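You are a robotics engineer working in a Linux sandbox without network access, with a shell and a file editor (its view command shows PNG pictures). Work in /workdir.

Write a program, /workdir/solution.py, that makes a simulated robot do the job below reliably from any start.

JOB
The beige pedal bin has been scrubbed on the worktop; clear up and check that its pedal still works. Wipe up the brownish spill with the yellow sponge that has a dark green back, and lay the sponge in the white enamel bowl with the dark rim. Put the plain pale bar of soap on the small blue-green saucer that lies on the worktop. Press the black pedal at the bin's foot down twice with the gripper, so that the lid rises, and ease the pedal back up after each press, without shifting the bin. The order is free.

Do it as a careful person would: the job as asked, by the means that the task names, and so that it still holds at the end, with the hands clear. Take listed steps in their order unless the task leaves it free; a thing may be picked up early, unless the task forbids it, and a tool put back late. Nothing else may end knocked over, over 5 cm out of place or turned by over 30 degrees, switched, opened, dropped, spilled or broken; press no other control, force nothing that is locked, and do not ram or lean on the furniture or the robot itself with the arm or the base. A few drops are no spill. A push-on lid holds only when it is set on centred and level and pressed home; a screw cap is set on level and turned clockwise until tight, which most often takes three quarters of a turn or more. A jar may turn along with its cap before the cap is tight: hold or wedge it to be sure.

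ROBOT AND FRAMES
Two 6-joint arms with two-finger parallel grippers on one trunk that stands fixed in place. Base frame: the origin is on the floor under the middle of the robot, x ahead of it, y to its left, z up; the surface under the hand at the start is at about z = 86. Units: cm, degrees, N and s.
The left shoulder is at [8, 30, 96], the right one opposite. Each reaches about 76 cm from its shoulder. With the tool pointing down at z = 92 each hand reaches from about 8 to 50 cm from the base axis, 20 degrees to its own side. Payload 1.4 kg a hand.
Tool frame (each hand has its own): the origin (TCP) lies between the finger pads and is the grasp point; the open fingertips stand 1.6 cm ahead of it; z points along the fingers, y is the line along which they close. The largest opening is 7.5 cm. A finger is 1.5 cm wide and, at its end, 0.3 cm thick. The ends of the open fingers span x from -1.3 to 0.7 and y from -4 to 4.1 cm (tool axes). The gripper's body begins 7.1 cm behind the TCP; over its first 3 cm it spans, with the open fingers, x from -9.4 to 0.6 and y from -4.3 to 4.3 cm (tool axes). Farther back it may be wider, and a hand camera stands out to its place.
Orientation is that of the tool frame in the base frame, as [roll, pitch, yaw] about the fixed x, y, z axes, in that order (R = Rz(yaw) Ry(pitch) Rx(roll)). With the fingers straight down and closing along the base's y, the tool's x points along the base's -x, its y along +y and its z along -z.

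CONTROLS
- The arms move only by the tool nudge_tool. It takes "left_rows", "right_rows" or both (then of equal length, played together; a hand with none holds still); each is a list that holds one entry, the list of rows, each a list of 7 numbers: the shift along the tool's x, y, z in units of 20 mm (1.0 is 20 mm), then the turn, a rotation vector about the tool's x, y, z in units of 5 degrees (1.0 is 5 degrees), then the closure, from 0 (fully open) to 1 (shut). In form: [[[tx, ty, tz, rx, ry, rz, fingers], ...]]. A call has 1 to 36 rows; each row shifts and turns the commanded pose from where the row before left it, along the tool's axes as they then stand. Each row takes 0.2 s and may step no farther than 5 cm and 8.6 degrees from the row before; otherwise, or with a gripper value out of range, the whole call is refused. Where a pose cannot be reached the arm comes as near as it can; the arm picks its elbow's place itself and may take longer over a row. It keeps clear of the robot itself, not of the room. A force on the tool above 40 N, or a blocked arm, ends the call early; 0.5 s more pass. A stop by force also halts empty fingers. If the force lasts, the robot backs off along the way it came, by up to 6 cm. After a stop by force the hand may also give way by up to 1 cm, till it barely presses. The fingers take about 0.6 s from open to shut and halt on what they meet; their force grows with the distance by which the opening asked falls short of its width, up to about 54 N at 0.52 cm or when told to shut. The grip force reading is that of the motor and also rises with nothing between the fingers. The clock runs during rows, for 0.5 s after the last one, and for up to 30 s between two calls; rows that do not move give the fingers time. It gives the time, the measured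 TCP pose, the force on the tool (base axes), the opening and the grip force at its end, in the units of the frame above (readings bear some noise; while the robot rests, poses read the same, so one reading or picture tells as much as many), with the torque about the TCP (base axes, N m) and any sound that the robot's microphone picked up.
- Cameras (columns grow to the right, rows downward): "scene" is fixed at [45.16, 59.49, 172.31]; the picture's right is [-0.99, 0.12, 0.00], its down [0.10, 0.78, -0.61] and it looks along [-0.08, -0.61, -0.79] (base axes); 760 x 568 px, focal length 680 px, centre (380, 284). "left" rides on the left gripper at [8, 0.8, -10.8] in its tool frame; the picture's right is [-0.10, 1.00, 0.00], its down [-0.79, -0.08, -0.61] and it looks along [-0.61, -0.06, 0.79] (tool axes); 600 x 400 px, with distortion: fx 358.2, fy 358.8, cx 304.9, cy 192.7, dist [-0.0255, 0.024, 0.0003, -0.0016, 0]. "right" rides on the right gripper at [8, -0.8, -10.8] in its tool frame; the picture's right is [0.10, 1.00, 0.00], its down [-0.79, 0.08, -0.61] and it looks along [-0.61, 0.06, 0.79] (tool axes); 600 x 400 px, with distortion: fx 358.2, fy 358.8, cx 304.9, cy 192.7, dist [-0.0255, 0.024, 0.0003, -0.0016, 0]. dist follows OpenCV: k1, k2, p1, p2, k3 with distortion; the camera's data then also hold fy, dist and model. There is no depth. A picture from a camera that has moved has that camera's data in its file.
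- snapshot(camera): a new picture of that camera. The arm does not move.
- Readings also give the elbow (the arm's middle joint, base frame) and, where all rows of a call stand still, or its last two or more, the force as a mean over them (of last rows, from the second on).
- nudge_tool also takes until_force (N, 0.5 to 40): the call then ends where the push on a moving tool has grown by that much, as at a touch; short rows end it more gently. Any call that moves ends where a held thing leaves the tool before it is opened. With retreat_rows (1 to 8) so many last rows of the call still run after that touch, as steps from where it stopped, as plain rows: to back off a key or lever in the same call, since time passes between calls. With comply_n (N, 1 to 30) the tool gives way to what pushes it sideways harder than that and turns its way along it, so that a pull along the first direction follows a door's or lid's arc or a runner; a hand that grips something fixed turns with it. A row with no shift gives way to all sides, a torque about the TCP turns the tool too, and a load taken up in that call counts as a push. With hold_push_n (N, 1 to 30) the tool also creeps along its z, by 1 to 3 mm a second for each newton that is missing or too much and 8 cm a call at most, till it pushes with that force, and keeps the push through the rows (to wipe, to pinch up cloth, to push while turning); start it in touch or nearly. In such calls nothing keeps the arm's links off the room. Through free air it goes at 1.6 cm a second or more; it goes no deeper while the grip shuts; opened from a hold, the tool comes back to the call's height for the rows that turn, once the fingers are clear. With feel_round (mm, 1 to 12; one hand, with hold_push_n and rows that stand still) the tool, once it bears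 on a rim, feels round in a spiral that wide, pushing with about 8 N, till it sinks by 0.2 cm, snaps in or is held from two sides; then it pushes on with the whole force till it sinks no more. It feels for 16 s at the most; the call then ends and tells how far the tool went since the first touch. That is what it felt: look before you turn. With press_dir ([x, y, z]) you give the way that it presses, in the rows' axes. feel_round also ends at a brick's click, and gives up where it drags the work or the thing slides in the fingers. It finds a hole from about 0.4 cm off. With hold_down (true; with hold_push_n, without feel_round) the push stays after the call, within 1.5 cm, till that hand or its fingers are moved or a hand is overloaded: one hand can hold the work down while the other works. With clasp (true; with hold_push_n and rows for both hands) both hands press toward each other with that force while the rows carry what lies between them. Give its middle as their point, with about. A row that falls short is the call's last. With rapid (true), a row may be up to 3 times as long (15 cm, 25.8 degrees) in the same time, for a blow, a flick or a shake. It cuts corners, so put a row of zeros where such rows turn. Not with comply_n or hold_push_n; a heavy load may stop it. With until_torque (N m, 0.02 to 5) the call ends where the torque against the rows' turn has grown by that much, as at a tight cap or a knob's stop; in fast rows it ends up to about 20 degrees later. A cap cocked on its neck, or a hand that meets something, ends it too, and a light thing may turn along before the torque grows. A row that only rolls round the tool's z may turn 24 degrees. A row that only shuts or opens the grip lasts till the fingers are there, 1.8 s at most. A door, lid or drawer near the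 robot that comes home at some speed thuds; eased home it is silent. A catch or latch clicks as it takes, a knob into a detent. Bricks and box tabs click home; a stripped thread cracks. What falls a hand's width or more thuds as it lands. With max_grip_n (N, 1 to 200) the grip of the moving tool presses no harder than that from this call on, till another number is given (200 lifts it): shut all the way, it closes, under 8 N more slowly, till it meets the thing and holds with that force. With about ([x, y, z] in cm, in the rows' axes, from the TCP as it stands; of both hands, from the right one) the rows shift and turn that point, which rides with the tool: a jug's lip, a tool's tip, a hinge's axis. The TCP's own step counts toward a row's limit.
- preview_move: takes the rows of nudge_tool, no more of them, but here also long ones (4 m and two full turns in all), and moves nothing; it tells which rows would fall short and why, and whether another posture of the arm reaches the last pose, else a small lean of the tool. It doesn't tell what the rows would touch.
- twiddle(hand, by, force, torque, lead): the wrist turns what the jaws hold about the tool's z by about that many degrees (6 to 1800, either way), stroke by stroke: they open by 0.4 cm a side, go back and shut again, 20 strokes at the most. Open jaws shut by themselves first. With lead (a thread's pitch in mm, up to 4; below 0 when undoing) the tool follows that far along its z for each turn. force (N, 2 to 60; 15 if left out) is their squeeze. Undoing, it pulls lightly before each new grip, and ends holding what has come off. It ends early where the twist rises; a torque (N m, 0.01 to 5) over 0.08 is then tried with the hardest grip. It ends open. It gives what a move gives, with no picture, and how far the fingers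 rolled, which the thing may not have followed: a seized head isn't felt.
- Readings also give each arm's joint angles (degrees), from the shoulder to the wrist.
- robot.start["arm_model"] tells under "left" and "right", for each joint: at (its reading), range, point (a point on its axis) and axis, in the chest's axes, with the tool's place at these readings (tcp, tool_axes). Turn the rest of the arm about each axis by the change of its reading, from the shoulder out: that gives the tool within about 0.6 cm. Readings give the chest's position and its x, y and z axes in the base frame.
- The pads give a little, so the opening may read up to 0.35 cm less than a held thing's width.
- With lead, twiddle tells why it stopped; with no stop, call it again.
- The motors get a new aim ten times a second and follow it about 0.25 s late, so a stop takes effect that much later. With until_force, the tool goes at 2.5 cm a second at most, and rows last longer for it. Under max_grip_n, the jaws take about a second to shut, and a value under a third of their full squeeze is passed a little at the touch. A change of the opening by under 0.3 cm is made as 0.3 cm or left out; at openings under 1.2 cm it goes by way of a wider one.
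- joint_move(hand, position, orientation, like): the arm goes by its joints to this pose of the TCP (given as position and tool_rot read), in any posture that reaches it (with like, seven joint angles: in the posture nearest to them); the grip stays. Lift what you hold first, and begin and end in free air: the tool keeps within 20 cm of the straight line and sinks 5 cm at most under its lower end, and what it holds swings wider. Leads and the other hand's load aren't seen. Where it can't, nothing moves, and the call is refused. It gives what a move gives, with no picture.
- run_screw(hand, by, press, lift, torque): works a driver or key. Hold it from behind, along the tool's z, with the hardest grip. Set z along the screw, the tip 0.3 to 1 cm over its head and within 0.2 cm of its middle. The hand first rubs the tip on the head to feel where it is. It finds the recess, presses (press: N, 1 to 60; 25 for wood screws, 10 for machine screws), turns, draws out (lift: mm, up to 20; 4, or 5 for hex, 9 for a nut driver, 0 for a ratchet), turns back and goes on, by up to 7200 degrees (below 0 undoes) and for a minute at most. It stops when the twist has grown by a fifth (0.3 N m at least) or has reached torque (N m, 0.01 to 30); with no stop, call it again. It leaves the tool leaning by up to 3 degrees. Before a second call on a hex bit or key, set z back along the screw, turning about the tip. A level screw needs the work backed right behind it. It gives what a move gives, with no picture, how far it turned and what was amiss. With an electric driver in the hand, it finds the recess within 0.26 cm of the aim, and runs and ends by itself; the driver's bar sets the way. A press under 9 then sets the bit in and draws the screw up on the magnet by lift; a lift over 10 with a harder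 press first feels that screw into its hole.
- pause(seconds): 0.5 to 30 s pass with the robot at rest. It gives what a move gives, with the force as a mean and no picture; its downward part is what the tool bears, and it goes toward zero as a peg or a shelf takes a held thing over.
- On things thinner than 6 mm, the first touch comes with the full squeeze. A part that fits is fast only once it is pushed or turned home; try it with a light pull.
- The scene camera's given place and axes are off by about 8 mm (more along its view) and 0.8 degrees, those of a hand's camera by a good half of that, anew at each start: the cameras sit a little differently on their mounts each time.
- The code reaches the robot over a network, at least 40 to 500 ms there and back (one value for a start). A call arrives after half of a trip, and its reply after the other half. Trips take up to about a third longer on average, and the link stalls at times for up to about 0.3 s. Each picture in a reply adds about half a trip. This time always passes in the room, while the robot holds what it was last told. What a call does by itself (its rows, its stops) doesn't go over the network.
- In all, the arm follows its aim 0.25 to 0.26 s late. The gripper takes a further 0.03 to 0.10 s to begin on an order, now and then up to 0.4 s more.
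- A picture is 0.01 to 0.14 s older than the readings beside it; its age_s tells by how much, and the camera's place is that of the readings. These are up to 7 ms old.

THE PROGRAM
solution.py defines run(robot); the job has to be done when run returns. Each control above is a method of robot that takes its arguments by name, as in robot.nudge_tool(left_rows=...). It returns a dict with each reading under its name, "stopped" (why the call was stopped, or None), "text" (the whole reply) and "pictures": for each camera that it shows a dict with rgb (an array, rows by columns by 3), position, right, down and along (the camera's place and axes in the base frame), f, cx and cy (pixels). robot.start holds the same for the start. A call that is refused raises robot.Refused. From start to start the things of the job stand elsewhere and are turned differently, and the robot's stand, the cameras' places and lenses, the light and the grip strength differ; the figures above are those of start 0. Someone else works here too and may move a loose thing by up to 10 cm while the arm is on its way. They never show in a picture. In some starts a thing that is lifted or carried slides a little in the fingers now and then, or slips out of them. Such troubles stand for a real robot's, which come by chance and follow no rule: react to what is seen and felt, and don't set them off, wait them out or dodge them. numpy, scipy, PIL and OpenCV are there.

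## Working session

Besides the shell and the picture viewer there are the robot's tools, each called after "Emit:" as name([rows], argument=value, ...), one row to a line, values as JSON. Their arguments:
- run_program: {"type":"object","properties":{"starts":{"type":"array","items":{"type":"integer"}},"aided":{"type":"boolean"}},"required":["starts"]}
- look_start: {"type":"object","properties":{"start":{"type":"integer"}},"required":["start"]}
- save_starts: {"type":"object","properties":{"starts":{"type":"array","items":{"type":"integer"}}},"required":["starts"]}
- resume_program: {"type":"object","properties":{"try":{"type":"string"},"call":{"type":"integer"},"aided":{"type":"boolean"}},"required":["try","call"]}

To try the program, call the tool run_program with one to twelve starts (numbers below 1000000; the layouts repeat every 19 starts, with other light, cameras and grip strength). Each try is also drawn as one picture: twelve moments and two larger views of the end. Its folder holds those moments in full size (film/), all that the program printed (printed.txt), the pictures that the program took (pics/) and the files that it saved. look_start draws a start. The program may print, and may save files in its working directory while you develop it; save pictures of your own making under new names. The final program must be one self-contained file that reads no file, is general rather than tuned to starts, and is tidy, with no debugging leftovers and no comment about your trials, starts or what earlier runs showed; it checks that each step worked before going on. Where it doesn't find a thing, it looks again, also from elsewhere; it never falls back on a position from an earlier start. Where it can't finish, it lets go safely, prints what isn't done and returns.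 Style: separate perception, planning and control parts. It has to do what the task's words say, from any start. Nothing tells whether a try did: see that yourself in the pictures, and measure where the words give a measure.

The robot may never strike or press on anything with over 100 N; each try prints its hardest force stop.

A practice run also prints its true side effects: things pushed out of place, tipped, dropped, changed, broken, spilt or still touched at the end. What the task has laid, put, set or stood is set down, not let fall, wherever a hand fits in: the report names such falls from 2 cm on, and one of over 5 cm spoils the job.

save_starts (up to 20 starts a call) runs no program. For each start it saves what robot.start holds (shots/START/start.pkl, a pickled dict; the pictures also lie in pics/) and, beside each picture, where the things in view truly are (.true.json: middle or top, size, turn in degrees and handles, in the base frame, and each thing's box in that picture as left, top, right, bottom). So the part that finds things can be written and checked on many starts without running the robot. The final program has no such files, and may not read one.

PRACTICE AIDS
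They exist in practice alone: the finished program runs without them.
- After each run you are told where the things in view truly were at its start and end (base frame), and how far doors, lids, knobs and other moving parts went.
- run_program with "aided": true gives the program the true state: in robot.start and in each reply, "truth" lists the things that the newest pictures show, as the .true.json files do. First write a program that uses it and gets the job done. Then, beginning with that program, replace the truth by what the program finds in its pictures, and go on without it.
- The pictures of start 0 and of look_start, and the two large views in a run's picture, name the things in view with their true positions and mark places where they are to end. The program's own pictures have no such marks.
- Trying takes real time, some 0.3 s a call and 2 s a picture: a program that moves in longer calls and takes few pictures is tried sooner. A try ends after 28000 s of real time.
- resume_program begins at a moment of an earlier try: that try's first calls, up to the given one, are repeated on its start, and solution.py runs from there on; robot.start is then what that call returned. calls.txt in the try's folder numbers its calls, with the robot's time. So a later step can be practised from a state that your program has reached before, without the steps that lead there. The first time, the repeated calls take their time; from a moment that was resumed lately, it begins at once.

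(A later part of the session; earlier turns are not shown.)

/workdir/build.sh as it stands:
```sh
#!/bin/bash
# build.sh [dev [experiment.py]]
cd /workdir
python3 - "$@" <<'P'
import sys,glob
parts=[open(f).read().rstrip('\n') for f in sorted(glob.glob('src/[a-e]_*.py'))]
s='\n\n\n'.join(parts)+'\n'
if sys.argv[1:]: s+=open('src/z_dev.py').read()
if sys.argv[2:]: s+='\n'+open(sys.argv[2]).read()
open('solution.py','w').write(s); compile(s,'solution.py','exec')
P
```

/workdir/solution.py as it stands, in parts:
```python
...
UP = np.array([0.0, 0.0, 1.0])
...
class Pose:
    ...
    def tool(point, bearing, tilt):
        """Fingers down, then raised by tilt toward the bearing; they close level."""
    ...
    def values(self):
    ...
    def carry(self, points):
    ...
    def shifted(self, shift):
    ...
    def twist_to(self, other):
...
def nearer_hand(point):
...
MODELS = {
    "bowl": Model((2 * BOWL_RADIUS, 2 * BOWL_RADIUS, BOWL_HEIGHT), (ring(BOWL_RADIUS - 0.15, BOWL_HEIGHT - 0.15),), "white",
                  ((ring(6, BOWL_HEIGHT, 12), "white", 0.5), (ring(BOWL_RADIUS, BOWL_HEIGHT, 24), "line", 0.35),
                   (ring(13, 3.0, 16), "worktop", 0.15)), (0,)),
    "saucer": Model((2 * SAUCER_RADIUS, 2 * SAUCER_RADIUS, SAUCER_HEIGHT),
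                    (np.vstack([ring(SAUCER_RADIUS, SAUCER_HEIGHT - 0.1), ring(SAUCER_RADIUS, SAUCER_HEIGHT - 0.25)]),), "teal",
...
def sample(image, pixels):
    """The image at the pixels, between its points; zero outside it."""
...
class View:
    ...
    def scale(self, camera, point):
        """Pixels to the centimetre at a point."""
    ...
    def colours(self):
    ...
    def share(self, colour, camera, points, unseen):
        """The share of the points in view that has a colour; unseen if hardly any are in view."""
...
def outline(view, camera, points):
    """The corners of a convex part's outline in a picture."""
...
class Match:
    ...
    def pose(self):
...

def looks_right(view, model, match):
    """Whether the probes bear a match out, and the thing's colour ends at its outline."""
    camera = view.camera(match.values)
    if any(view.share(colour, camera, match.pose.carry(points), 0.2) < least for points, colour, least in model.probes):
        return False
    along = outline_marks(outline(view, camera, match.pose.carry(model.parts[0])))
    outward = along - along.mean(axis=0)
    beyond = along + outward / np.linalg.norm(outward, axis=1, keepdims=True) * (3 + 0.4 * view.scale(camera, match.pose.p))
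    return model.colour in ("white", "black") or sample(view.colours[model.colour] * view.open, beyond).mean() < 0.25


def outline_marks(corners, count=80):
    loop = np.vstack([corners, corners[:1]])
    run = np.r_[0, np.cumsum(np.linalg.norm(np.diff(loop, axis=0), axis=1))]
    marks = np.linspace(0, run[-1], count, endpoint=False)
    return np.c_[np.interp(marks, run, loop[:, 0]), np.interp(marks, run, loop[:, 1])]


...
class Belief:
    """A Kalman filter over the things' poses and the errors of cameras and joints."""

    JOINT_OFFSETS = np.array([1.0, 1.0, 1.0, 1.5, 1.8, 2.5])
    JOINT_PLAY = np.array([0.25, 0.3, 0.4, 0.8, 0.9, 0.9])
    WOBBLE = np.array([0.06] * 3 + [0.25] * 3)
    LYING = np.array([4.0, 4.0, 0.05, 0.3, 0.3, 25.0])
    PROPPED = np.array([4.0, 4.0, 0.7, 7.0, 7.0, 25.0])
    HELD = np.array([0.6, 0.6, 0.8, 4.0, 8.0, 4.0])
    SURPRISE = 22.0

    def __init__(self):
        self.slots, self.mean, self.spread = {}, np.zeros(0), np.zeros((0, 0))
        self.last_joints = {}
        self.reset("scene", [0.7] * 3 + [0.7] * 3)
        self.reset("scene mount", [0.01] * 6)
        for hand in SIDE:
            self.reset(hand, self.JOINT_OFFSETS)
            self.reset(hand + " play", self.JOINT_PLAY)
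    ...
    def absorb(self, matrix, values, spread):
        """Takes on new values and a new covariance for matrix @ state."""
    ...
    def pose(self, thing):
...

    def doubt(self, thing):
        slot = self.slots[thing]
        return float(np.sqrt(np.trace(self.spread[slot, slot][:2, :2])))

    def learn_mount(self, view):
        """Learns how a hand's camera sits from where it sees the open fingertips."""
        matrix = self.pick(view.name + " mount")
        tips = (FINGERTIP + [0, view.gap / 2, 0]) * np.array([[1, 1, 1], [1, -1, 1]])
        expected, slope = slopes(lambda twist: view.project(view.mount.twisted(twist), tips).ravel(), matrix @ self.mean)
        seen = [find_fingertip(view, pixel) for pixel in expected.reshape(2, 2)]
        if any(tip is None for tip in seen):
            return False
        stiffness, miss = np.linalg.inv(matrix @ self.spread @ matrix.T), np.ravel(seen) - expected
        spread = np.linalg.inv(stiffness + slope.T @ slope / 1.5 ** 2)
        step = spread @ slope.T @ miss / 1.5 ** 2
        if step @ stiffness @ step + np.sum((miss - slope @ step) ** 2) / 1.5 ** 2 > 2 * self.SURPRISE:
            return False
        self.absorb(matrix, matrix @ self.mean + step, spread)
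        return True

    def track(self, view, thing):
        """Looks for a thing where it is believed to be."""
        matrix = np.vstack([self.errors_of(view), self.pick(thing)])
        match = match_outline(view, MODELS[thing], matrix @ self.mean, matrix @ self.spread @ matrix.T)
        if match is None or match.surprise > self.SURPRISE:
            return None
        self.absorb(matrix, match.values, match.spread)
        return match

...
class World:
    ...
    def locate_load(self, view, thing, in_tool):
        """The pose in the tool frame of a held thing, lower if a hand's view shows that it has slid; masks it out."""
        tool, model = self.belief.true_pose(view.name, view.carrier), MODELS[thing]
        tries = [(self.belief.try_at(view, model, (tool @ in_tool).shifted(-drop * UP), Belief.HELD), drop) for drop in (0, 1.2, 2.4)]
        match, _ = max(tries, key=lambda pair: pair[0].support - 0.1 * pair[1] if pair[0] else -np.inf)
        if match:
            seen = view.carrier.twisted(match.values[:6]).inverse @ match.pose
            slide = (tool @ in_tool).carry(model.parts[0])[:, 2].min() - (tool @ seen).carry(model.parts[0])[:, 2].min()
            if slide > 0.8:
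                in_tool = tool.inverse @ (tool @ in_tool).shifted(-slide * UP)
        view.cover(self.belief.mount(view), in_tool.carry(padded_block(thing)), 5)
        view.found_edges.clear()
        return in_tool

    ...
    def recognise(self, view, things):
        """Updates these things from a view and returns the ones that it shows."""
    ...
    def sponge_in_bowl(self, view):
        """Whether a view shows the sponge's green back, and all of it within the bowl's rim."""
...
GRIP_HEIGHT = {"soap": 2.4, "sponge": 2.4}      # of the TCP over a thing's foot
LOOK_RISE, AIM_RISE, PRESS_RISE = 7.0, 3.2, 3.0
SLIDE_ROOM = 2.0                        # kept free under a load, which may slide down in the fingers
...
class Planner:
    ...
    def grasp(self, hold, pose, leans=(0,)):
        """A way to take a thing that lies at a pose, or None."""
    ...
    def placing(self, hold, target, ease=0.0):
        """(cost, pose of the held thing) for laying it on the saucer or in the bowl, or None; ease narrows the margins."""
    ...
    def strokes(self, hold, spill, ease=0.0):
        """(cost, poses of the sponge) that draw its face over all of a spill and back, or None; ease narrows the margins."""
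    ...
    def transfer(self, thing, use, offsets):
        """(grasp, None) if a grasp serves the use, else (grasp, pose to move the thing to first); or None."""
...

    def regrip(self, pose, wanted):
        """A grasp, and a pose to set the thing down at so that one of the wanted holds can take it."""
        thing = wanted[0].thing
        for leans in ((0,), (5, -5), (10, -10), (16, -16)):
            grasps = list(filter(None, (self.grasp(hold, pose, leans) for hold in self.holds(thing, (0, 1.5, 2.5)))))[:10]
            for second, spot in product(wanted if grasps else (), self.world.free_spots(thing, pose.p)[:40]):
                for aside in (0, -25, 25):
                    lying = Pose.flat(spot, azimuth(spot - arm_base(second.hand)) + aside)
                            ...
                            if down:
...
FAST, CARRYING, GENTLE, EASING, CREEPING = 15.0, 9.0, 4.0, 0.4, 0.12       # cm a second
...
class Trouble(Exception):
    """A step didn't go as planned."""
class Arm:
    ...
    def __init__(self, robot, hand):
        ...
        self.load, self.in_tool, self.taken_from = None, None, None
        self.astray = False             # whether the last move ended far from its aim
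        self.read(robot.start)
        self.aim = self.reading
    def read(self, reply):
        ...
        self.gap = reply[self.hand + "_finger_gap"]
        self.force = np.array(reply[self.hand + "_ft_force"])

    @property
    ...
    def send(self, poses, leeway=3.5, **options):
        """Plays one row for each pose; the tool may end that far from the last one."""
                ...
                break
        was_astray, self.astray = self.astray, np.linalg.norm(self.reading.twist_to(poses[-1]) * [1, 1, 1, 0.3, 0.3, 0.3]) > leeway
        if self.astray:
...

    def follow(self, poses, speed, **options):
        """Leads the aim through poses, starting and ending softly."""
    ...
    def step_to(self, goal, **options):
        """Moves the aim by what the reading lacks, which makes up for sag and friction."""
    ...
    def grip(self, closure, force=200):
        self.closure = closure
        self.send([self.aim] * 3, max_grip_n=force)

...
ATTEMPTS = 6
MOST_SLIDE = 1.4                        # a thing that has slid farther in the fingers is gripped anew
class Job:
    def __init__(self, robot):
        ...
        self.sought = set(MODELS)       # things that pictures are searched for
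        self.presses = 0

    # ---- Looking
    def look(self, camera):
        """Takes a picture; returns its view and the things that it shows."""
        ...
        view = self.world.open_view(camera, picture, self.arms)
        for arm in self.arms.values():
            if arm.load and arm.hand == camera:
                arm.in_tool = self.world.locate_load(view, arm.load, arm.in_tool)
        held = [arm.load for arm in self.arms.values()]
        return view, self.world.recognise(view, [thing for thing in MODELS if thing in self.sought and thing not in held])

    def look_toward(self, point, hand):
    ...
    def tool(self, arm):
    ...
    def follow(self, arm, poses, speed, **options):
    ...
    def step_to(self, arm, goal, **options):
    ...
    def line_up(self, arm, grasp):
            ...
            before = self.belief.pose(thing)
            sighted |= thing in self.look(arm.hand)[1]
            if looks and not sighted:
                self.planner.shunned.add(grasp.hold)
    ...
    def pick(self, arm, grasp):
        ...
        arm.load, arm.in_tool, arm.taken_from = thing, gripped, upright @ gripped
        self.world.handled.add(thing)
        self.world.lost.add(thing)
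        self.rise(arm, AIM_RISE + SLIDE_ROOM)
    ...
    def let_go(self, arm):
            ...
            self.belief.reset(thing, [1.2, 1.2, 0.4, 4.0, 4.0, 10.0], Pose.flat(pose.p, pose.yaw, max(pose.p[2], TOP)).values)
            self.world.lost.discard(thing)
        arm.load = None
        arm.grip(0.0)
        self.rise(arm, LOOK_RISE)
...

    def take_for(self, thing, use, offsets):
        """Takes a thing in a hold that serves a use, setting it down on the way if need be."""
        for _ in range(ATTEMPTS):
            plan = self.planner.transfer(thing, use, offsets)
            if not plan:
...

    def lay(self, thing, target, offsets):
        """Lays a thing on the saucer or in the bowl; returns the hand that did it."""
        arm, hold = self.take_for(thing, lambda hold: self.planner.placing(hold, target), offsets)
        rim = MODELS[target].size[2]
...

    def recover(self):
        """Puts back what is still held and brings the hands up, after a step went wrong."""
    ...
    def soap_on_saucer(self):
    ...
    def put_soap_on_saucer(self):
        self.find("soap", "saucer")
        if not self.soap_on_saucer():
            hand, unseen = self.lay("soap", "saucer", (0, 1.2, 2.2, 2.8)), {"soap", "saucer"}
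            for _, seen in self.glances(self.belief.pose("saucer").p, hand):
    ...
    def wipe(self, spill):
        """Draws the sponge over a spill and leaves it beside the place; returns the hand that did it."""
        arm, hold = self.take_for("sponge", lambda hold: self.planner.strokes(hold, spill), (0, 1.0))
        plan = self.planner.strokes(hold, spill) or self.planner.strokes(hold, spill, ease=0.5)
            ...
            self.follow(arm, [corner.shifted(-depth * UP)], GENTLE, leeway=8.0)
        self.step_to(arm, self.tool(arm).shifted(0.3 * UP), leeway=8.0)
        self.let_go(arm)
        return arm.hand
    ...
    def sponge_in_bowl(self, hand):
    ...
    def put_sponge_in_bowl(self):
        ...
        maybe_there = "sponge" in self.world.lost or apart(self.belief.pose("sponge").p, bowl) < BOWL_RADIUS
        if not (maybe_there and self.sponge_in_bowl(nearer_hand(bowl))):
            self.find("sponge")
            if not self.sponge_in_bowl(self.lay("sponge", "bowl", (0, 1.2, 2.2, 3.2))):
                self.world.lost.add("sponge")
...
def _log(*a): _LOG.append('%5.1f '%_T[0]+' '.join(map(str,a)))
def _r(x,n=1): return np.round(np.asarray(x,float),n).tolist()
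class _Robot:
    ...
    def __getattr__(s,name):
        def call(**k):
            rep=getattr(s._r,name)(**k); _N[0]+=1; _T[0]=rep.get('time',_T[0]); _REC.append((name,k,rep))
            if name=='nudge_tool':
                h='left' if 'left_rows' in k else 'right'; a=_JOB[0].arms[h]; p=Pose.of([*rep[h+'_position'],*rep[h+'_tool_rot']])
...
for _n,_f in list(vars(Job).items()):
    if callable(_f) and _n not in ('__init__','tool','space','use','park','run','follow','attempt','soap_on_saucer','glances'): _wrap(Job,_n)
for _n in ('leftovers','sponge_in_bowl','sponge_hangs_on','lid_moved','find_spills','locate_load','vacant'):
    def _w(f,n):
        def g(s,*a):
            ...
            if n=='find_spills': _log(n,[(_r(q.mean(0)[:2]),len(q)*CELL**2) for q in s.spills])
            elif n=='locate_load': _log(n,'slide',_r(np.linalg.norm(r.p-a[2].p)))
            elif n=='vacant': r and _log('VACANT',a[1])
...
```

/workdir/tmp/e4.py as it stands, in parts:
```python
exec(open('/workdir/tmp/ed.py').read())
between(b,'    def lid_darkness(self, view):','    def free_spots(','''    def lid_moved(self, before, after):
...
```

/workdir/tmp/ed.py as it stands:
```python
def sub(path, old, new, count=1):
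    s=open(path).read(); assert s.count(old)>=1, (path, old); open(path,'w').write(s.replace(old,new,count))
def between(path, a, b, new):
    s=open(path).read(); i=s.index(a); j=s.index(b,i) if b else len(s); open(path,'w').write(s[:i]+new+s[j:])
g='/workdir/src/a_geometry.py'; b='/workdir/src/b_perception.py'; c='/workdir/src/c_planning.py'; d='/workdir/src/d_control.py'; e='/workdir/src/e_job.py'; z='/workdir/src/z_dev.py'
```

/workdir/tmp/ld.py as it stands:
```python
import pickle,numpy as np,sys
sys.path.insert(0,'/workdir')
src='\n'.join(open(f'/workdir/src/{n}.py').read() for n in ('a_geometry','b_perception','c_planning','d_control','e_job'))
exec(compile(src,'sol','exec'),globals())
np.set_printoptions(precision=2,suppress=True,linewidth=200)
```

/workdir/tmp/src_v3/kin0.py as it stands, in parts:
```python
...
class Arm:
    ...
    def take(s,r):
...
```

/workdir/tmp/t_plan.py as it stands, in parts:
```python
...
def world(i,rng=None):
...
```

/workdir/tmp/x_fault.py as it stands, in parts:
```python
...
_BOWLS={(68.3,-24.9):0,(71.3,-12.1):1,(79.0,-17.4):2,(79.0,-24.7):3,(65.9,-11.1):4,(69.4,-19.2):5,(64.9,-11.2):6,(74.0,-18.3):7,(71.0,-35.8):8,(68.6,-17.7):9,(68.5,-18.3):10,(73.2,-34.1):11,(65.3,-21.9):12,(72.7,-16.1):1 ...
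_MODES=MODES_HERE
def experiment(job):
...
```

```bash
cd /workdir; cp -r src tmp/src_v4; cat > tmp/e34.py <<'E'
exec(open('tmp/ed.py').read())
# 1 tracking
between(b,'def looks_right(','def outline_marks(','''def overflows(view, model, match):
    """Whether a thing's colour goes on beyond a matched outline; a rim and a pedal have more of theirs round them."""
    camera = view.camera(match.values)
    along = outline_marks(outline(view, camera, match.pose.carry(model.parts[0])))
    outward = along - along.mean(axis=0)
    beyond = along + outward / np.linalg.norm(outward, axis=1, keepdims=True) * (3 + 0.4 * view.scale(camera, match.pose.p))
    seen = sample(view.open, beyond)
    return model.colour not in ("white", "black") and sample(view.colours[model.colour], beyond) @ seen > 0.3 * seen.sum()


def looks_right(view, model, match):
    """Whether the probes bear a match out, and the thing's colour ends at its outline."""
    camera = view.camera(match.values)
    return (all(view.share(colour, camera, match.pose.carry(points), 0.2) >= least for points, colour, least in model.probes)
            and not overflows(view, model, match))


''')
sub(b,'''        if match is None or match.surprise > self.SURPRISE:
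            return None''','''        if match is None or match.surprise > self.STAYED or overflows(view, MODELS[thing], match):
            return None''')
sub(b,"    SURPRISE = 22.0\n","    STAYED, SURPRISE = 12.0, 22.0       # the most surprise for a thing at its old place, and for any match\n")
between(b,'    def doubt(self','    def learn_mount','')
sub(b,'''            return False
        stiffness, miss''','''            return
        stiffness, miss''')
sub(b,'''        if step @ stiffness @ step + np.sum((miss - slope @ step) ** 2) / 1.5 ** 2 > 2 * self.SURPRISE:
            return False
        self.absorb(matrix, matrix @ self.mean + step, spread)
        return True
''','''        if step @ stiffness @ step + np.sum((miss - slope @ step) ** 2) / 1.5 ** 2 <= 2 * self.SURPRISE:
            self.absorb(matrix, matrix @ self.mean + step, spread)
''')
# 2 hold check
sub(b,'''        """The pose in the tool frame of a held thing, lower if a hand's view shows that it has slid; masks it out."""''',
 '''        """Whether a hand's view shows what it holds, and its pose in the tool frame, lower if it has slid; masks it out."""''')
sub(b,'''        view.found_edges.clear()
        return in_tool''','''        view.found_edges.clear()
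        return match is not None, in_tool''')
sub(e,'''        for arm in self.arms.values():
            if arm.load and arm.hand == camera:
                arm.in_tool = self.world.locate_load(view, arm.load, arm.in_tool)
        held = [arm.load for arm in self.arms.values()]
        return view, self.world.recognise(view, [thing for thing in MODELS if thing in self.sought and thing not in held])
''','''        arm, seen = self.arms.get(camera), set()
        if arm and arm.load:
            shown, arm.in_tool = self.world.locate_load(view, arm.load, arm.in_tool)
            seen = {arm.load} if shown else set()
        lying = self.sought - {arm.load for arm in self.arms.values()}
        return view, seen | self.world.recognise(view, [thing for thing in MODELS if thing in lying])
''')
sub(e,'''        self.look(arm.hand)
        if np.linalg.norm(arm.in_tool.p - gripped.p) > MOST_SLIDE:''','''        if thing not in self.look(arm.hand)[1] and not any(hold.thing == thing for hold in self.planner.shunned):
            self.planner.shunned.add(grasp.hold)
            raise Trouble(f"the {thing} isn't seen to sit well in the fingers")
        if np.linalg.norm(arm.in_tool.p - gripped.p) > MOST_SLIDE:''')
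# 3 control
sub(d,"        self.astray = False             # whether the last move ended far from its aim\n","")
between(d,"        was_astray, self.astray =","    def follow(",'''        if np.linalg.norm(self.reading.twist_to(poses[-1]) * [1, 1, 1, 0.3, 0.3, 0.3]) > leeway:
            raise Trouble(f"the {self.hand} arm didn't get where it was sent")

    def realign(self):
        """Has the robot aim where the tool is, since after a stop its aim isn't known."""
        here = self.reading
        position, orientation = here.values.reshape(2, 3).tolist()
        with suppress(self.robot.Refused):
            self.read(self.robot.joint_move(hand=self.hand, position=position, orientation=orientation, like=self.joints))
            self.aim = here

''')
sub(d,'''        self.force = np.array(reply[self.hand + "_ft_force"])\n''','''        self.joints = list(reply[self.hand + "_joint angles"])\n''')
sub(d,"self.send([self.aim] * 3, max_grip_n=force)","self.send([self.aim] * 3, leeway=np.inf, max_grip_n=force)")
sub(e,"        self.step_to(arm, self.tool(arm).shifted(0.3 * UP), leeway=8.0)\n","        arm.follow([arm.reading.shifted(0.3 * UP)], GENTLE, leeway=8.0)\n")
sub(e,'''        for arm in self.arms.values():
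            with suppress(Trouble):
                if arm.load:
                    self.set_down''','''        for arm in self.arms.values():
            arm.realign()
            with suppress(Trouble):
                if arm.load:
                    self.set_down''')
# 4 laying again
sub(c,"LOOK_RISE, AIM_RISE","GRIP_OFFSETS = {\"soap\": (0, 1.2, 2.2, 2.8), \"sponge\": (0, 1.2, 2.2, 3.2)}\nLOOK_RISE, AIM_RISE")
sub(c,"    def regrip(self",'''    def for_laying(self, thing, target):
        return self.transfer(thing, lambda hold: self.placing(hold, target), GRIP_OFFSETS[thing])

    def for_wiping(self, spill):
        return self.transfer("sponge", lambda hold: self.strokes(hold, spill), (0, 1.0))

    def regrip(self''')
sub(e,'''    def take_for(self, thing, use, offsets):
        """Takes a thing in a hold that serves a use, setting it down on the way if need be."""
        for _ in range(ATTEMPTS):
            plan = self.planner.transfer(thing, use, offsets)''','''    def take(self, thing, transfer):
        """Takes a thing in the hold that a transfer plan asks for, setting it down on the way if need be."""
        for _ in range(ATTEMPTS):
            plan = transfer()''')
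sub(e,"def lay(self, thing, target, offsets):","def lay(self, thing, target):")
sub(e,"self.take_for(thing, lambda hold: self.planner.placing(hold, target), offsets)","self.take(thing, lambda: self.planner.for_laying(thing, target))")
sub(e,'self.take_for("sponge", lambda hold: self.planner.strokes(hold, spill), (0, 1.0))','self.take("sponge", lambda: self.planner.for_wiping(spill))')
sub(e,"        self.presses = 0\n","        self.unsettled = set()          # things that were taken up and haven't been set down by hand since\n        self.presses = 0\n")
sub(e,"        self.world.handled.add(thing)\n","        self.unsettled.add(thing)\n        self.world.handled.add(thing)\n")
sub(e,"            self.world.lost.discard(thing)\n","            self.world.lost.discard(thing)\n            self.unsettled.discard(thing)\n")
sub(e,"    def recover(self):",'''    def wants_laying_anew(self, thing, target):
        """Whether a thing has got to its place by a fall, and a hand can take it there."""
        return thing in self.unsettled - self.world.lost and self.planner.for_laying(thing, target) is not None

    def recover(self):''')
sub(e,'''        if not self.soap_on_saucer():
            hand, unseen = self.lay("soap", "saucer", (0, 1.2, 2.2, 2.8)), {"soap", "saucer"}''','''        if not self.soap_on_saucer() or self.wants_laying_anew("soap", "saucer"):
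            hand, unseen = self.lay("soap", "saucer"), {"soap", "saucer"}''')
sub(e,"        if not (maybe_there and self.sponge_in_bowl(nearer_hand(bowl))):",'        if not (maybe_there and self.sponge_in_bowl(nearer_hand(bowl))) or self.wants_laying_anew("sponge", "bowl"):')
sub(e,'self.lay("sponge", "bowl", (0, 1.2, 2.2, 3.2))','self.lay("sponge", "bowl")')
sub(z,"_log(n,'slide',_r(np.linalg.norm(r.p-a[2].p)))","_log(n,'slide',_r(np.linalg.norm(r[1].p-a[2].p)),r[0])")
sub(z,"'soap_on_saucer','glances')","'soap_on_saucer','glances','take')")
sub(z,"            if name=='nudge_tool':","            if name=='joint_move': _log(f'  #{_N[0]} joint_move',k['hand'],_r(k['position'],2),rep[k['hand']+'_position'],rep['text'][-80:].replace('\\n',' '))\n            if name=='nudge_tool':")
E
python3 tmp/e34.py && ./build.sh dev && grep -n "\.force\b" solution.py; cat tmp/t_open.py; cat tmp/rp.py; grep -n "BACKGROUNDS" solution.py
```

```text
# open-loop perception on a recorded run: every snapshot is fed to a fresh World
exec(open('/workdir/tmp/ld.py').read())
import glob,types
NAMES={'pedal':'pedal','bowl':'corn basin','saucer':'saucer','sponge':'sponge','soap':'olive soap bar'}
def openloop(d,upto=10**9,hook=None):
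    rec=pickle.load(open(d+'/rec.pkl','rb')); rb=types.SimpleNamespace(start=rec[0][2]); arms={h:Arm(rb,h) for h in SIDE}; W=World(); B=W.belief
    near=[];vac=[];sl=[];T={}; sought=set(MODELS); rel0={}
    for i,(n,k,r) in enumerate(rec[:upto]):
        for t in r.get('truth',[]): T[t['name']]=t
        if n=='nudge_tool':
            h='left' if 'left_rows' in k else 'right'; a=arms[h]; clo=k[h+'_rows'][0][-1][6]; tool=B.true_pose(h,a.reading); a.read(r)
            if clo>0.9 and not a.closure:
                th=min(('soap','sponge'),key=lambda t:np.linalg.norm(B.pose(t).p-tool.p)); p=B.pose(th); tool=B.true_pose(h,a.reading)
                a.load=th; it=tool.inverse@Pose.flat(p.p,azimuth(tool.R[:,1])-90,86); a.in_tool=Pose(it.p*[1,0,1],it.R); W.handled.add(th)
                if NAMES[th] in T: rel0=(a.reading.inverse.carry(T[NAMES[th]]['centre']),a.in_tool)
            if a.load and (clo<0.1 or 'left the tool' in r['text']):
                p=tool@a.in_tool; B.reset(a.load,[1.2,1.2,.4,4,4,10],Pose.flat(p.p,p.yaw,max(p.p[2],TOP)).values)
                if clo>0.1: W.lost.add(a.load)
                a.load=None
            a.closure=clo
        if n=='snapshot':
            cam=k['camera']; v=W.open_view(cam,r['pictures'][cam],arms); a=arms.get(cam)
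            if hook: hook(i,v,W,arms,T)
            if a and a.load:
                it=W.locate_load(v,a.load,rel0[1] if rel0 else a.in_tool); a.in_tool=it
                if rel0: sl.append('#%d %s %.1f(%.1f)'%(i,a.load[:2],np.linalg.norm(it.p-rel0[1].p),-(a.reading.R@(a.reading.inverse.carry(T[NAMES[a.load]]['centre'])-rel0[0]))[2]))
            lost=set(W.lost); seen=W.recognise(v,[t for t in MODELS if t not in [a.load for a in arms.values()]])
            vac+=[f'#{i}{cam[0]} {t}' for t in W.lost-lost]
            if a and not a.load:
                for t in ('soap','sponge'):
                    if NAMES[t] in T and T[NAMES[t]]['centre'][2]<88 and np.linalg.norm(a.reading.p-T[NAMES[t]]['centre'])<10: near.append((i,t in seen))
            for t in seen:
                if NAMES[t] in T and i>12 and apart(B.pose(t).p,T[NAMES[t]]['centre'])>2.6: vac.append(f'#{i}{cam[0]} OFF {t} %.1f'%apart(B.pose(t).p,T[NAMES[t]]['centre']))
    return W,arms,f"{d[5:]} near {sum(s for _,s in near)}/{len(near)} missed {[i for i,s in near if not s]} lost {vac[:8]} slides {sl}"
if __name__=='__main__':
    for d in sorted(glob.glob(sys.argv[1]))[int(sys.argv[2])::2]: print(openloop(d)[2],flush=True)
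# replay(run, n): runs the current sources on recorded replies up to call n; returns the job
exec(open('/workdir/tmp/ld.py').read())
class Stop(BaseException): pass
class Fake:
    class Refused(Exception): pass
    def __init__(s,rec,n): s.rec=rec; s.start=rec[0][2]; s.i=0; s.n=n
    def __getattr__(s,name):
        def call(**k):
            if s.i>=s.n or s.i+1>=len(s.rec): raise Stop
            s.i+=1
            if s.rec[s.i][0]!=name or (name=='snapshot' and k!=s.rec[s.i][1]): print('diverged at',s.i); raise Stop
            return s.rec[s.i][2]
        return call
def replay(run,n,code=None):
    rec=pickle.load(open(f'/workdir/runs/{run}/rec.pkl','rb'))
    job=Job(Fake(rec,n))
    try: job.run()
    except Stop: pass
    return job,rec
def plan_image(W,path='/workdir/tmp/v.png'):
    im=np.zeros(W.bare.shape+(3,),np.uint8); im[W.bare]=(60,110,160); im[W.clutter_distance<=0]=(0,0,255)
    if W.spill is not None: im[cells_of(W.spill)]=(255,0,255)
    for t,p in W.belief.things.items():
        for part in MODELS[t].parts:
            r,c=cells_of(p.carry(part)); cv2.polylines(im,[cv2.convexHull(np.c_[c,r].astype(np.int32))],True,(0,255,0))
    cv2.imwrite(path,cv2.resize(im[::-1,::-1],None,fx=1.5,fy=1.5))
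251:BACKGROUNDS = {"soap": ("worktop", "warm", "teal"), "sponge": ("worktop", "warm")}
364:                behind = sum(self.colours[name] for name in BACKGROUNDS.get(colour, ["worktop"]))
```

```bash
cd /workdir; export OMP_NUM_THREADS=1; sed -i 's/it=W.locate_load(v,a.load,rel0\[1\] if rel0 else a.in_tool); a.in_tool=it/ok,it=W.locate_load(v,a.load,rel0[1] if rel0 else a.in_tool); a.in_tool=it/; s/sl.append(.#%d %s %.1f(%.1f).%(i,a.load\[:2\],/sl.append("#%d %s%s %.1f(%.1f)"%(i,a.load[:2],"" if ok else "?",/' tmp/t_open.py; cat tmp/ld.py | head; nproc; (timeout 560 python3 tmp/t_open.py 'runs/03[012]_*' 0 > tmp/o0.txt 2>&1 &  timeout 560 python3 tmp/t_open.py 'runs/03[012]_*' 1 > tmp/o1.txt 2>&1; wait); cat tmp/o0.txt tmp/o1.txt | sort | sed "s/'//g; s/ 0.0(-\?0.[0-9])//g" | cut -c1-220
```

```text
import pickle,numpy as np,sys
sys.path.insert(0,'/workdir')
src='\n'.join(open(f'/workdir/src/{n}.py').read() for n in ('a_geometry','b_perception','c_planning','d_control','e_job'))
exec(compile(src,'sol','exec'),globals())
np.set_printoptions(precision=2,suppress=True,linewidth=200)
1
030_start10 near 8/8 missed [] lost [] slides [#33 so, #36 so, #59 sp, #61 sp, #88 sp, #91 sp]
030_start13 near 10/10 missed [] lost [] slides [#39 so, #42 so, #65 sp, #67 sp, #93 sp, #96 sp]
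030_start16 near 9/9 missed [] lost [] slides [#31 so, #34 so, #56 sp, #58 sp, #84 sp, #86 sp, #104 sp, #107 sp]
030_start18 near 7/7 missed [] lost [#23l soap] slides [#49 so, #52 so, #73 sp, #75 sp, #102 sp, #105 sp]
030_start19 near 7/7 missed [] lost [] slides [#31 so, #34 so, #57 sp, #59 sp, #86 sp, #89 sp]
030_start21 near 6/6 missed [] lost [#105r OFF sponge 3.0] slides [#30 so, #33 so, #60 sp, #62 sp, #88 sp, #91 sp]
030_start22 near 6/6 missed [] lost [] slides [#30 so, #33 so, #55 sp, #57 sp, #84 sp, #87 sp]
030_start23 near 7/7 missed [] lost [] slides [#31 so, #34 so, #57 sp, #59 sp, #86 sp, #89 sp]
030_start25 near 8/8 missed [] lost [] slides [#33 so, #36 so, #57 sp, #59 sp, #88 sp, #91 sp?]
030_start33 near 6/6 missed [] lost [] slides [#31 so, #34 so, #56 sp, #58 sp, #86 sp, #89 sp 0.0(-1.2)]
030_start36 near 7/7 missed [] lost [] slides [#31 so, #34 so, #57 sp, #59 sp, #85 sp, #88 sp]
030_start7 near 7/7 missed [] lost [] slides [#34 so, #37 so 0.8(0.6), #60 sp, #62 sp, #88 sp, #91 sp]
031_start39 near 7/7 missed [] lost [] slides [#31 so, #34 so, #57 sp, #59 sp, #85 sp, #88 sp]
031_start40 near 7/7 missed [] lost [] slides [#30 so, #33 so, #55 sp, #57 sp, #84 sp, #87 sp]
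031_start41 near 6/6 missed [] lost [] slides [#30 so, #33 so, #55 sp, #57 sp, #84 sp, #87 sp]
031_start42 near 7/7 missed [] lost [#9l sponge, #9l bowl, #60r OFF soap 3.1] slides [#34 so, #37 so, #60 sp, #62 sp, #89 sp, #92 sp]
031_start43 near 8/8 missed [] lost [] slides [#33 so, #36 so, #59 sp, #61 sp, #88 sp, #91 sp]
031_start44 near 9/9 missed [] lost [] slides [#33 so, #36 so, #60 sp, #62 sp, #91 sp, #94 sp?]
031_start45 near 7/7 missed [] lost [#112s OFF sponge 3.4, #123s OFF sponge 3.3, #149s OFF sponge 3.3] slides [#31 so, #34 so, #56 sp, #58 sp, #84 sp, #87 sp]
031_start46 near 7/7 missed [] lost [] slides [#30 so, #33 so, #60 sp, #62 sp, #88 sp, #91 sp]
031_start47 near 8/8 missed [] lost [] slides [#31 so, #34 so, #56 sp, #58 sp, #87 sp, #90 sp?]
031_start48 near 8/8 missed [] lost [] slides [#33 so, #36 so, #60 sp, #62 sp, #89 sp, #92 sp]
031_start49 near 8/8 missed [] lost [] slides [#32 so, #35 so, #56 sp, #58 sp, #84 sp, #87 sp?]
031_start50 near 8/8 missed [] lost [] slides [#33 so, #36 so, #58 sp, #60 sp, #87 sp, #90 sp]
032_start57 near 9/9 missed [] lost [] slides [#31 so, #49 so, #52 so, #75 sp, #77 sp, #103 sp, #106 sp]
032_start58 near 7/7 missed [] lost [] slides [#31 so, #50 sp, #52 sp, #78 sp, #81 sp]
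032_start59 near 6/6 missed [] lost [] slides [#30 so, #49 so, #52 so, #75 sp, #77 sp, #104 sp, #107 sp]
032_start60 near 14/14 missed [] lost [] slides [#30 so, #33 so, #54 sp, #71 sp, #73 sp, #111 sp, #113 sp, #141 sp, #144 sp]
032_start61 near 10/10 missed [] lost [] slides [#33 so, #36 so, #60 sp, #62 sp, #88 sp, #113 sp, #116 sp]
032_start62 near 10/10 missed [] lost [] slides [#33 so, #36 so, #59 sp, #61 sp, #87 sp, #112 sp, #115 sp]
032_start63 near 10/10 missed [] lost [] slides [#31 so, #33 so, #52 so, #55 so, #77 sp, #79 sp, #107 sp, #110 sp?]
032_start64 near 7/7 missed [] lost [] slides [#31 so, #34 so, #57 sp, #59 sp, #85 sp]
032_start65 near 10/11 missed [22] lost [#22r soap] slides [#32 so, #35 so, #59 so, #62 so, #92 sp, #94 sp, #113 sp, #115 sp, #142 sp, #145 sp]
032_start66 near 7/7 missed [] lost [] slides [#31 so, #49 so, #52 so, #75 sp, #77 sp, #104 sp, #107 sp]
032_start67 near 12/12 missed [] lost [#97s sponge] slides [#33 so, #36 so, #58 sp, #60 sp, #86 sp, #134 sp, #137 sp]
032_start68 near 12/12 missed [] lost [] slides [#30 so, #51 so, #54 so, #76 sp, #78 sp, #123 sp, #125 sp, #151 sp, #154 sp]
```

```bash
cd /workdir; export OMP_NUM_THREADS=1; grep -E 'look|VACANT' runs/031_start42/log.txt | head -14 | cut -c1-260; cat tmp/t_ov.py
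```

```text
 11.9 #7 look scene ['bowl', 'pedal', 'saucer', 'soap', 'sponge'] bowl[68.1, -12.1, 86.0, -1.7] pedal[57.9, 29.0, 86.0, -1.1] saucer[69.5, 6.1, 86.0, -0.9] soap[48.1, 5.5, 86.0, 22.7] sponge[44.5, -29.4, 86.0, 60.7] | err  pedal[2.9, -1.0] bowl[2.2, -1.0] sauc
 18.3 VACANT bowl
 18.3 VACANT saucer
 18.3 VACANT sponge
 18.3 #9 look left ['saucer', 'soap'] saucer[66.8, 5.1, 86.0, -1.3] soap[45.6, 5.5, 86.0, 20.7] | err  pedal[2.9, -1.0] bowl[2.2, -1.0] saucer[-0.2, -1.9] sponge[1.9, -0.5] soap[-0.0, -0.7]
 20.7 #11 look left ['pedal', 'saucer', 'soap'] pedal[56.2, 29.6, 86.0, -0.9] saucer[67.5, 6.2, 86.0, -1.0] soap[46.2, 5.8, 86.0, 22.5] | err  pedal[1.2, -0.4] bowl[0.9, -0.4] saucer[0.5, -0.8] sponge[0.7, -0.1] soap[0.6, -0.4]
 23.4 #13 look left ['pedal'] pedal[56.2, 29.5, 86.0, -0.8] | err  pedal[1.2, -0.5] bowl[0.9, -0.5] saucer[0.6, -0.9] sponge[0.8, -0.2] soap[0.6, -0.5]
 31.6 #16 look right ['pedal', 'soap'] pedal[56.2, 29.6, 86.0, -0.7] soap[46.2, 5.8, 86.0, 23.0] | err  pedal[1.2, -0.4] bowl[0.9, -0.3] saucer[0.6, -0.8] sponge[0.8, -0.1] soap[0.6, -0.4]
 33.9 #18 look right ['bowl', 'pedal', 'soap', 'sponge'] bowl[66.2, -12.2, 86.0, -1.7] pedal[56.2, 29.5, 86.0, -0.9] soap[46.2, 5.7, 86.0, 22.8] sponge[42.5, -29.6, 86.0, 60.5] | err  pedal[1.2, -0.5] bowl[0.3, -1.1] saucer[0.5, -0.8] sponge[-0.1, -0.7] soap[0
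 36.8 #20 look right ['bowl', 'sponge'] bowl[66.1, -12.2, 86.0, -0.8] sponge[42.5, -29.6, 86.0, 60.8] | err  pedal[1.1, -0.5] bowl[0.2, -1.1] saucer[0.5, -0.8] sponge[-0.1, -0.7] soap[0.5, -0.5]
 46.8 #23 look left ['soap'] soap[55.5, 1.4, 86.0, 13.6] | err  pedal[1.1, -0.4] bowl[0.1, -1.0] saucer[0.5, -0.7] sponge[-0.2, -0.6] soap[2.1, -0.2]
 50.8 #26 look left ['bowl', 'saucer', 'soap'] bowl[66.1, -12.1, 86.0, -0.8] saucer[67.5, 6.3, 86.0, -0.4] soap[54.8, 1.4, 86.0, 15.1] | err  pedal[1.1, -0.4] bowl[0.2, -1.0] saucer[0.5, -0.7] sponge[-0.1, -0.6] soap[1.4, -0.2]
 53.7 #29 look left ['soap'] soap[54.4, 1.2, 86.0, 14.9] | err  pedal[1.2, -0.5] bowl[0.2, -1.1] saucer[0.6, -0.9] sponge[-0.1, -0.7] soap[1.0, -0.4]
 61.0 #34 look left []  | err  pedal[1.2, -0.5] bowl[0.2, -1.1] saucer[0.6, -0.9] sponge[-0.1, -0.7] soap[2.7, -1.7]
__name__='x'; exec(open('/workdir/tmp/t_open.py').read())
ims=[]
def draw(v,W,im,col):
    cam=W.belief.camera(v)
    for t,p in W.belief.things.items():
        for part in MODELS[t].parts:
            if ((p.carry(part)-cam.p)@cam.R[:,2]).min()>1: cv2.polylines(im,[outline(v,cam,p.carry(part)).clip(-3000,3000).astype(np.int32)],True,col,1)
for a in sys.argv[1:]:
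    run,n=a.split(':'); n=int(n); keep=[]
    def hook(i,v,W,arms,T):
        if i==n:
            im=(v.rgb[...,::-1]*255*(0.6+0.4*v.open[...,None])).astype(np.uint8).copy(); draw(v,W,im,(255,0,0)); keep.extend([v,im])
    W,_,_=openloop('runs/'+run,n+1,hook); v,im=keep; draw(v,W,im,(0,0,255))
    m=np.dstack([v.colours[c]*255 for c in ('white','black','worktop')]).astype(np.uint8)
    ims.append(np.hstack([cv2.resize(x if v.name=='scene' else x[::-1,::-1],(600,400)) for x in (im,m)]))
cv2.imwrite('tmp/v.png',np.vstack(ims))
```

```bash
cd /workdir; for d in runs/032_*; do echo -n "$d "; grep MODE $d/printed.txt; done
```

```text
runs/032_start57 MODE [('drop', 1, 0.5)]
runs/032_start58 MODE [('drop', 1, 1.0)]
runs/032_start59 MODE [('drop', 1, 0.8)]
runs/032_start60 MODE [('drop', 2, 0.6)]
runs/032_start61 MODE [('drop', 3, 0.5)]
runs/032_start62 MODE [('drop', 3, 0.7)]
runs/032_start63 MODE [('regrip', 'soap')]
runs/032_start64 MODE [('drop', 3, 1.0)]
runs/032_start65 MODE [('regrip', 'sponge')]
runs/032_start66 MODE [('drop', 1, 0.7)]
runs/032_start67 MODE [('drop', 3, 0.85)]
runs/032_start68 MODE [('drop', 1, 0.85)]
```

```bash
cd /workdir; sed "s/MODES_HERE/{1:[('drop',1,1.0)],3:[('drop',2,0.6)],7:[('drop',3,1.0)],8:[('regrip','sponge')],11:[('drop',1,0.85)],12:[('drop',3,1.0)],13:[('drop',1,1.0)],14:[('drop',3,0.95)],16:[('drop',2,1.0)],17:[('drop',1,0.95)],18:[('drop',3,0.9)],2:[('drop',2,0.3)]}/" tmp/x_fault.py > tmp/x_exp.py; ./build.sh dev tmp/x_exp.py
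```

```text
(no output)
```

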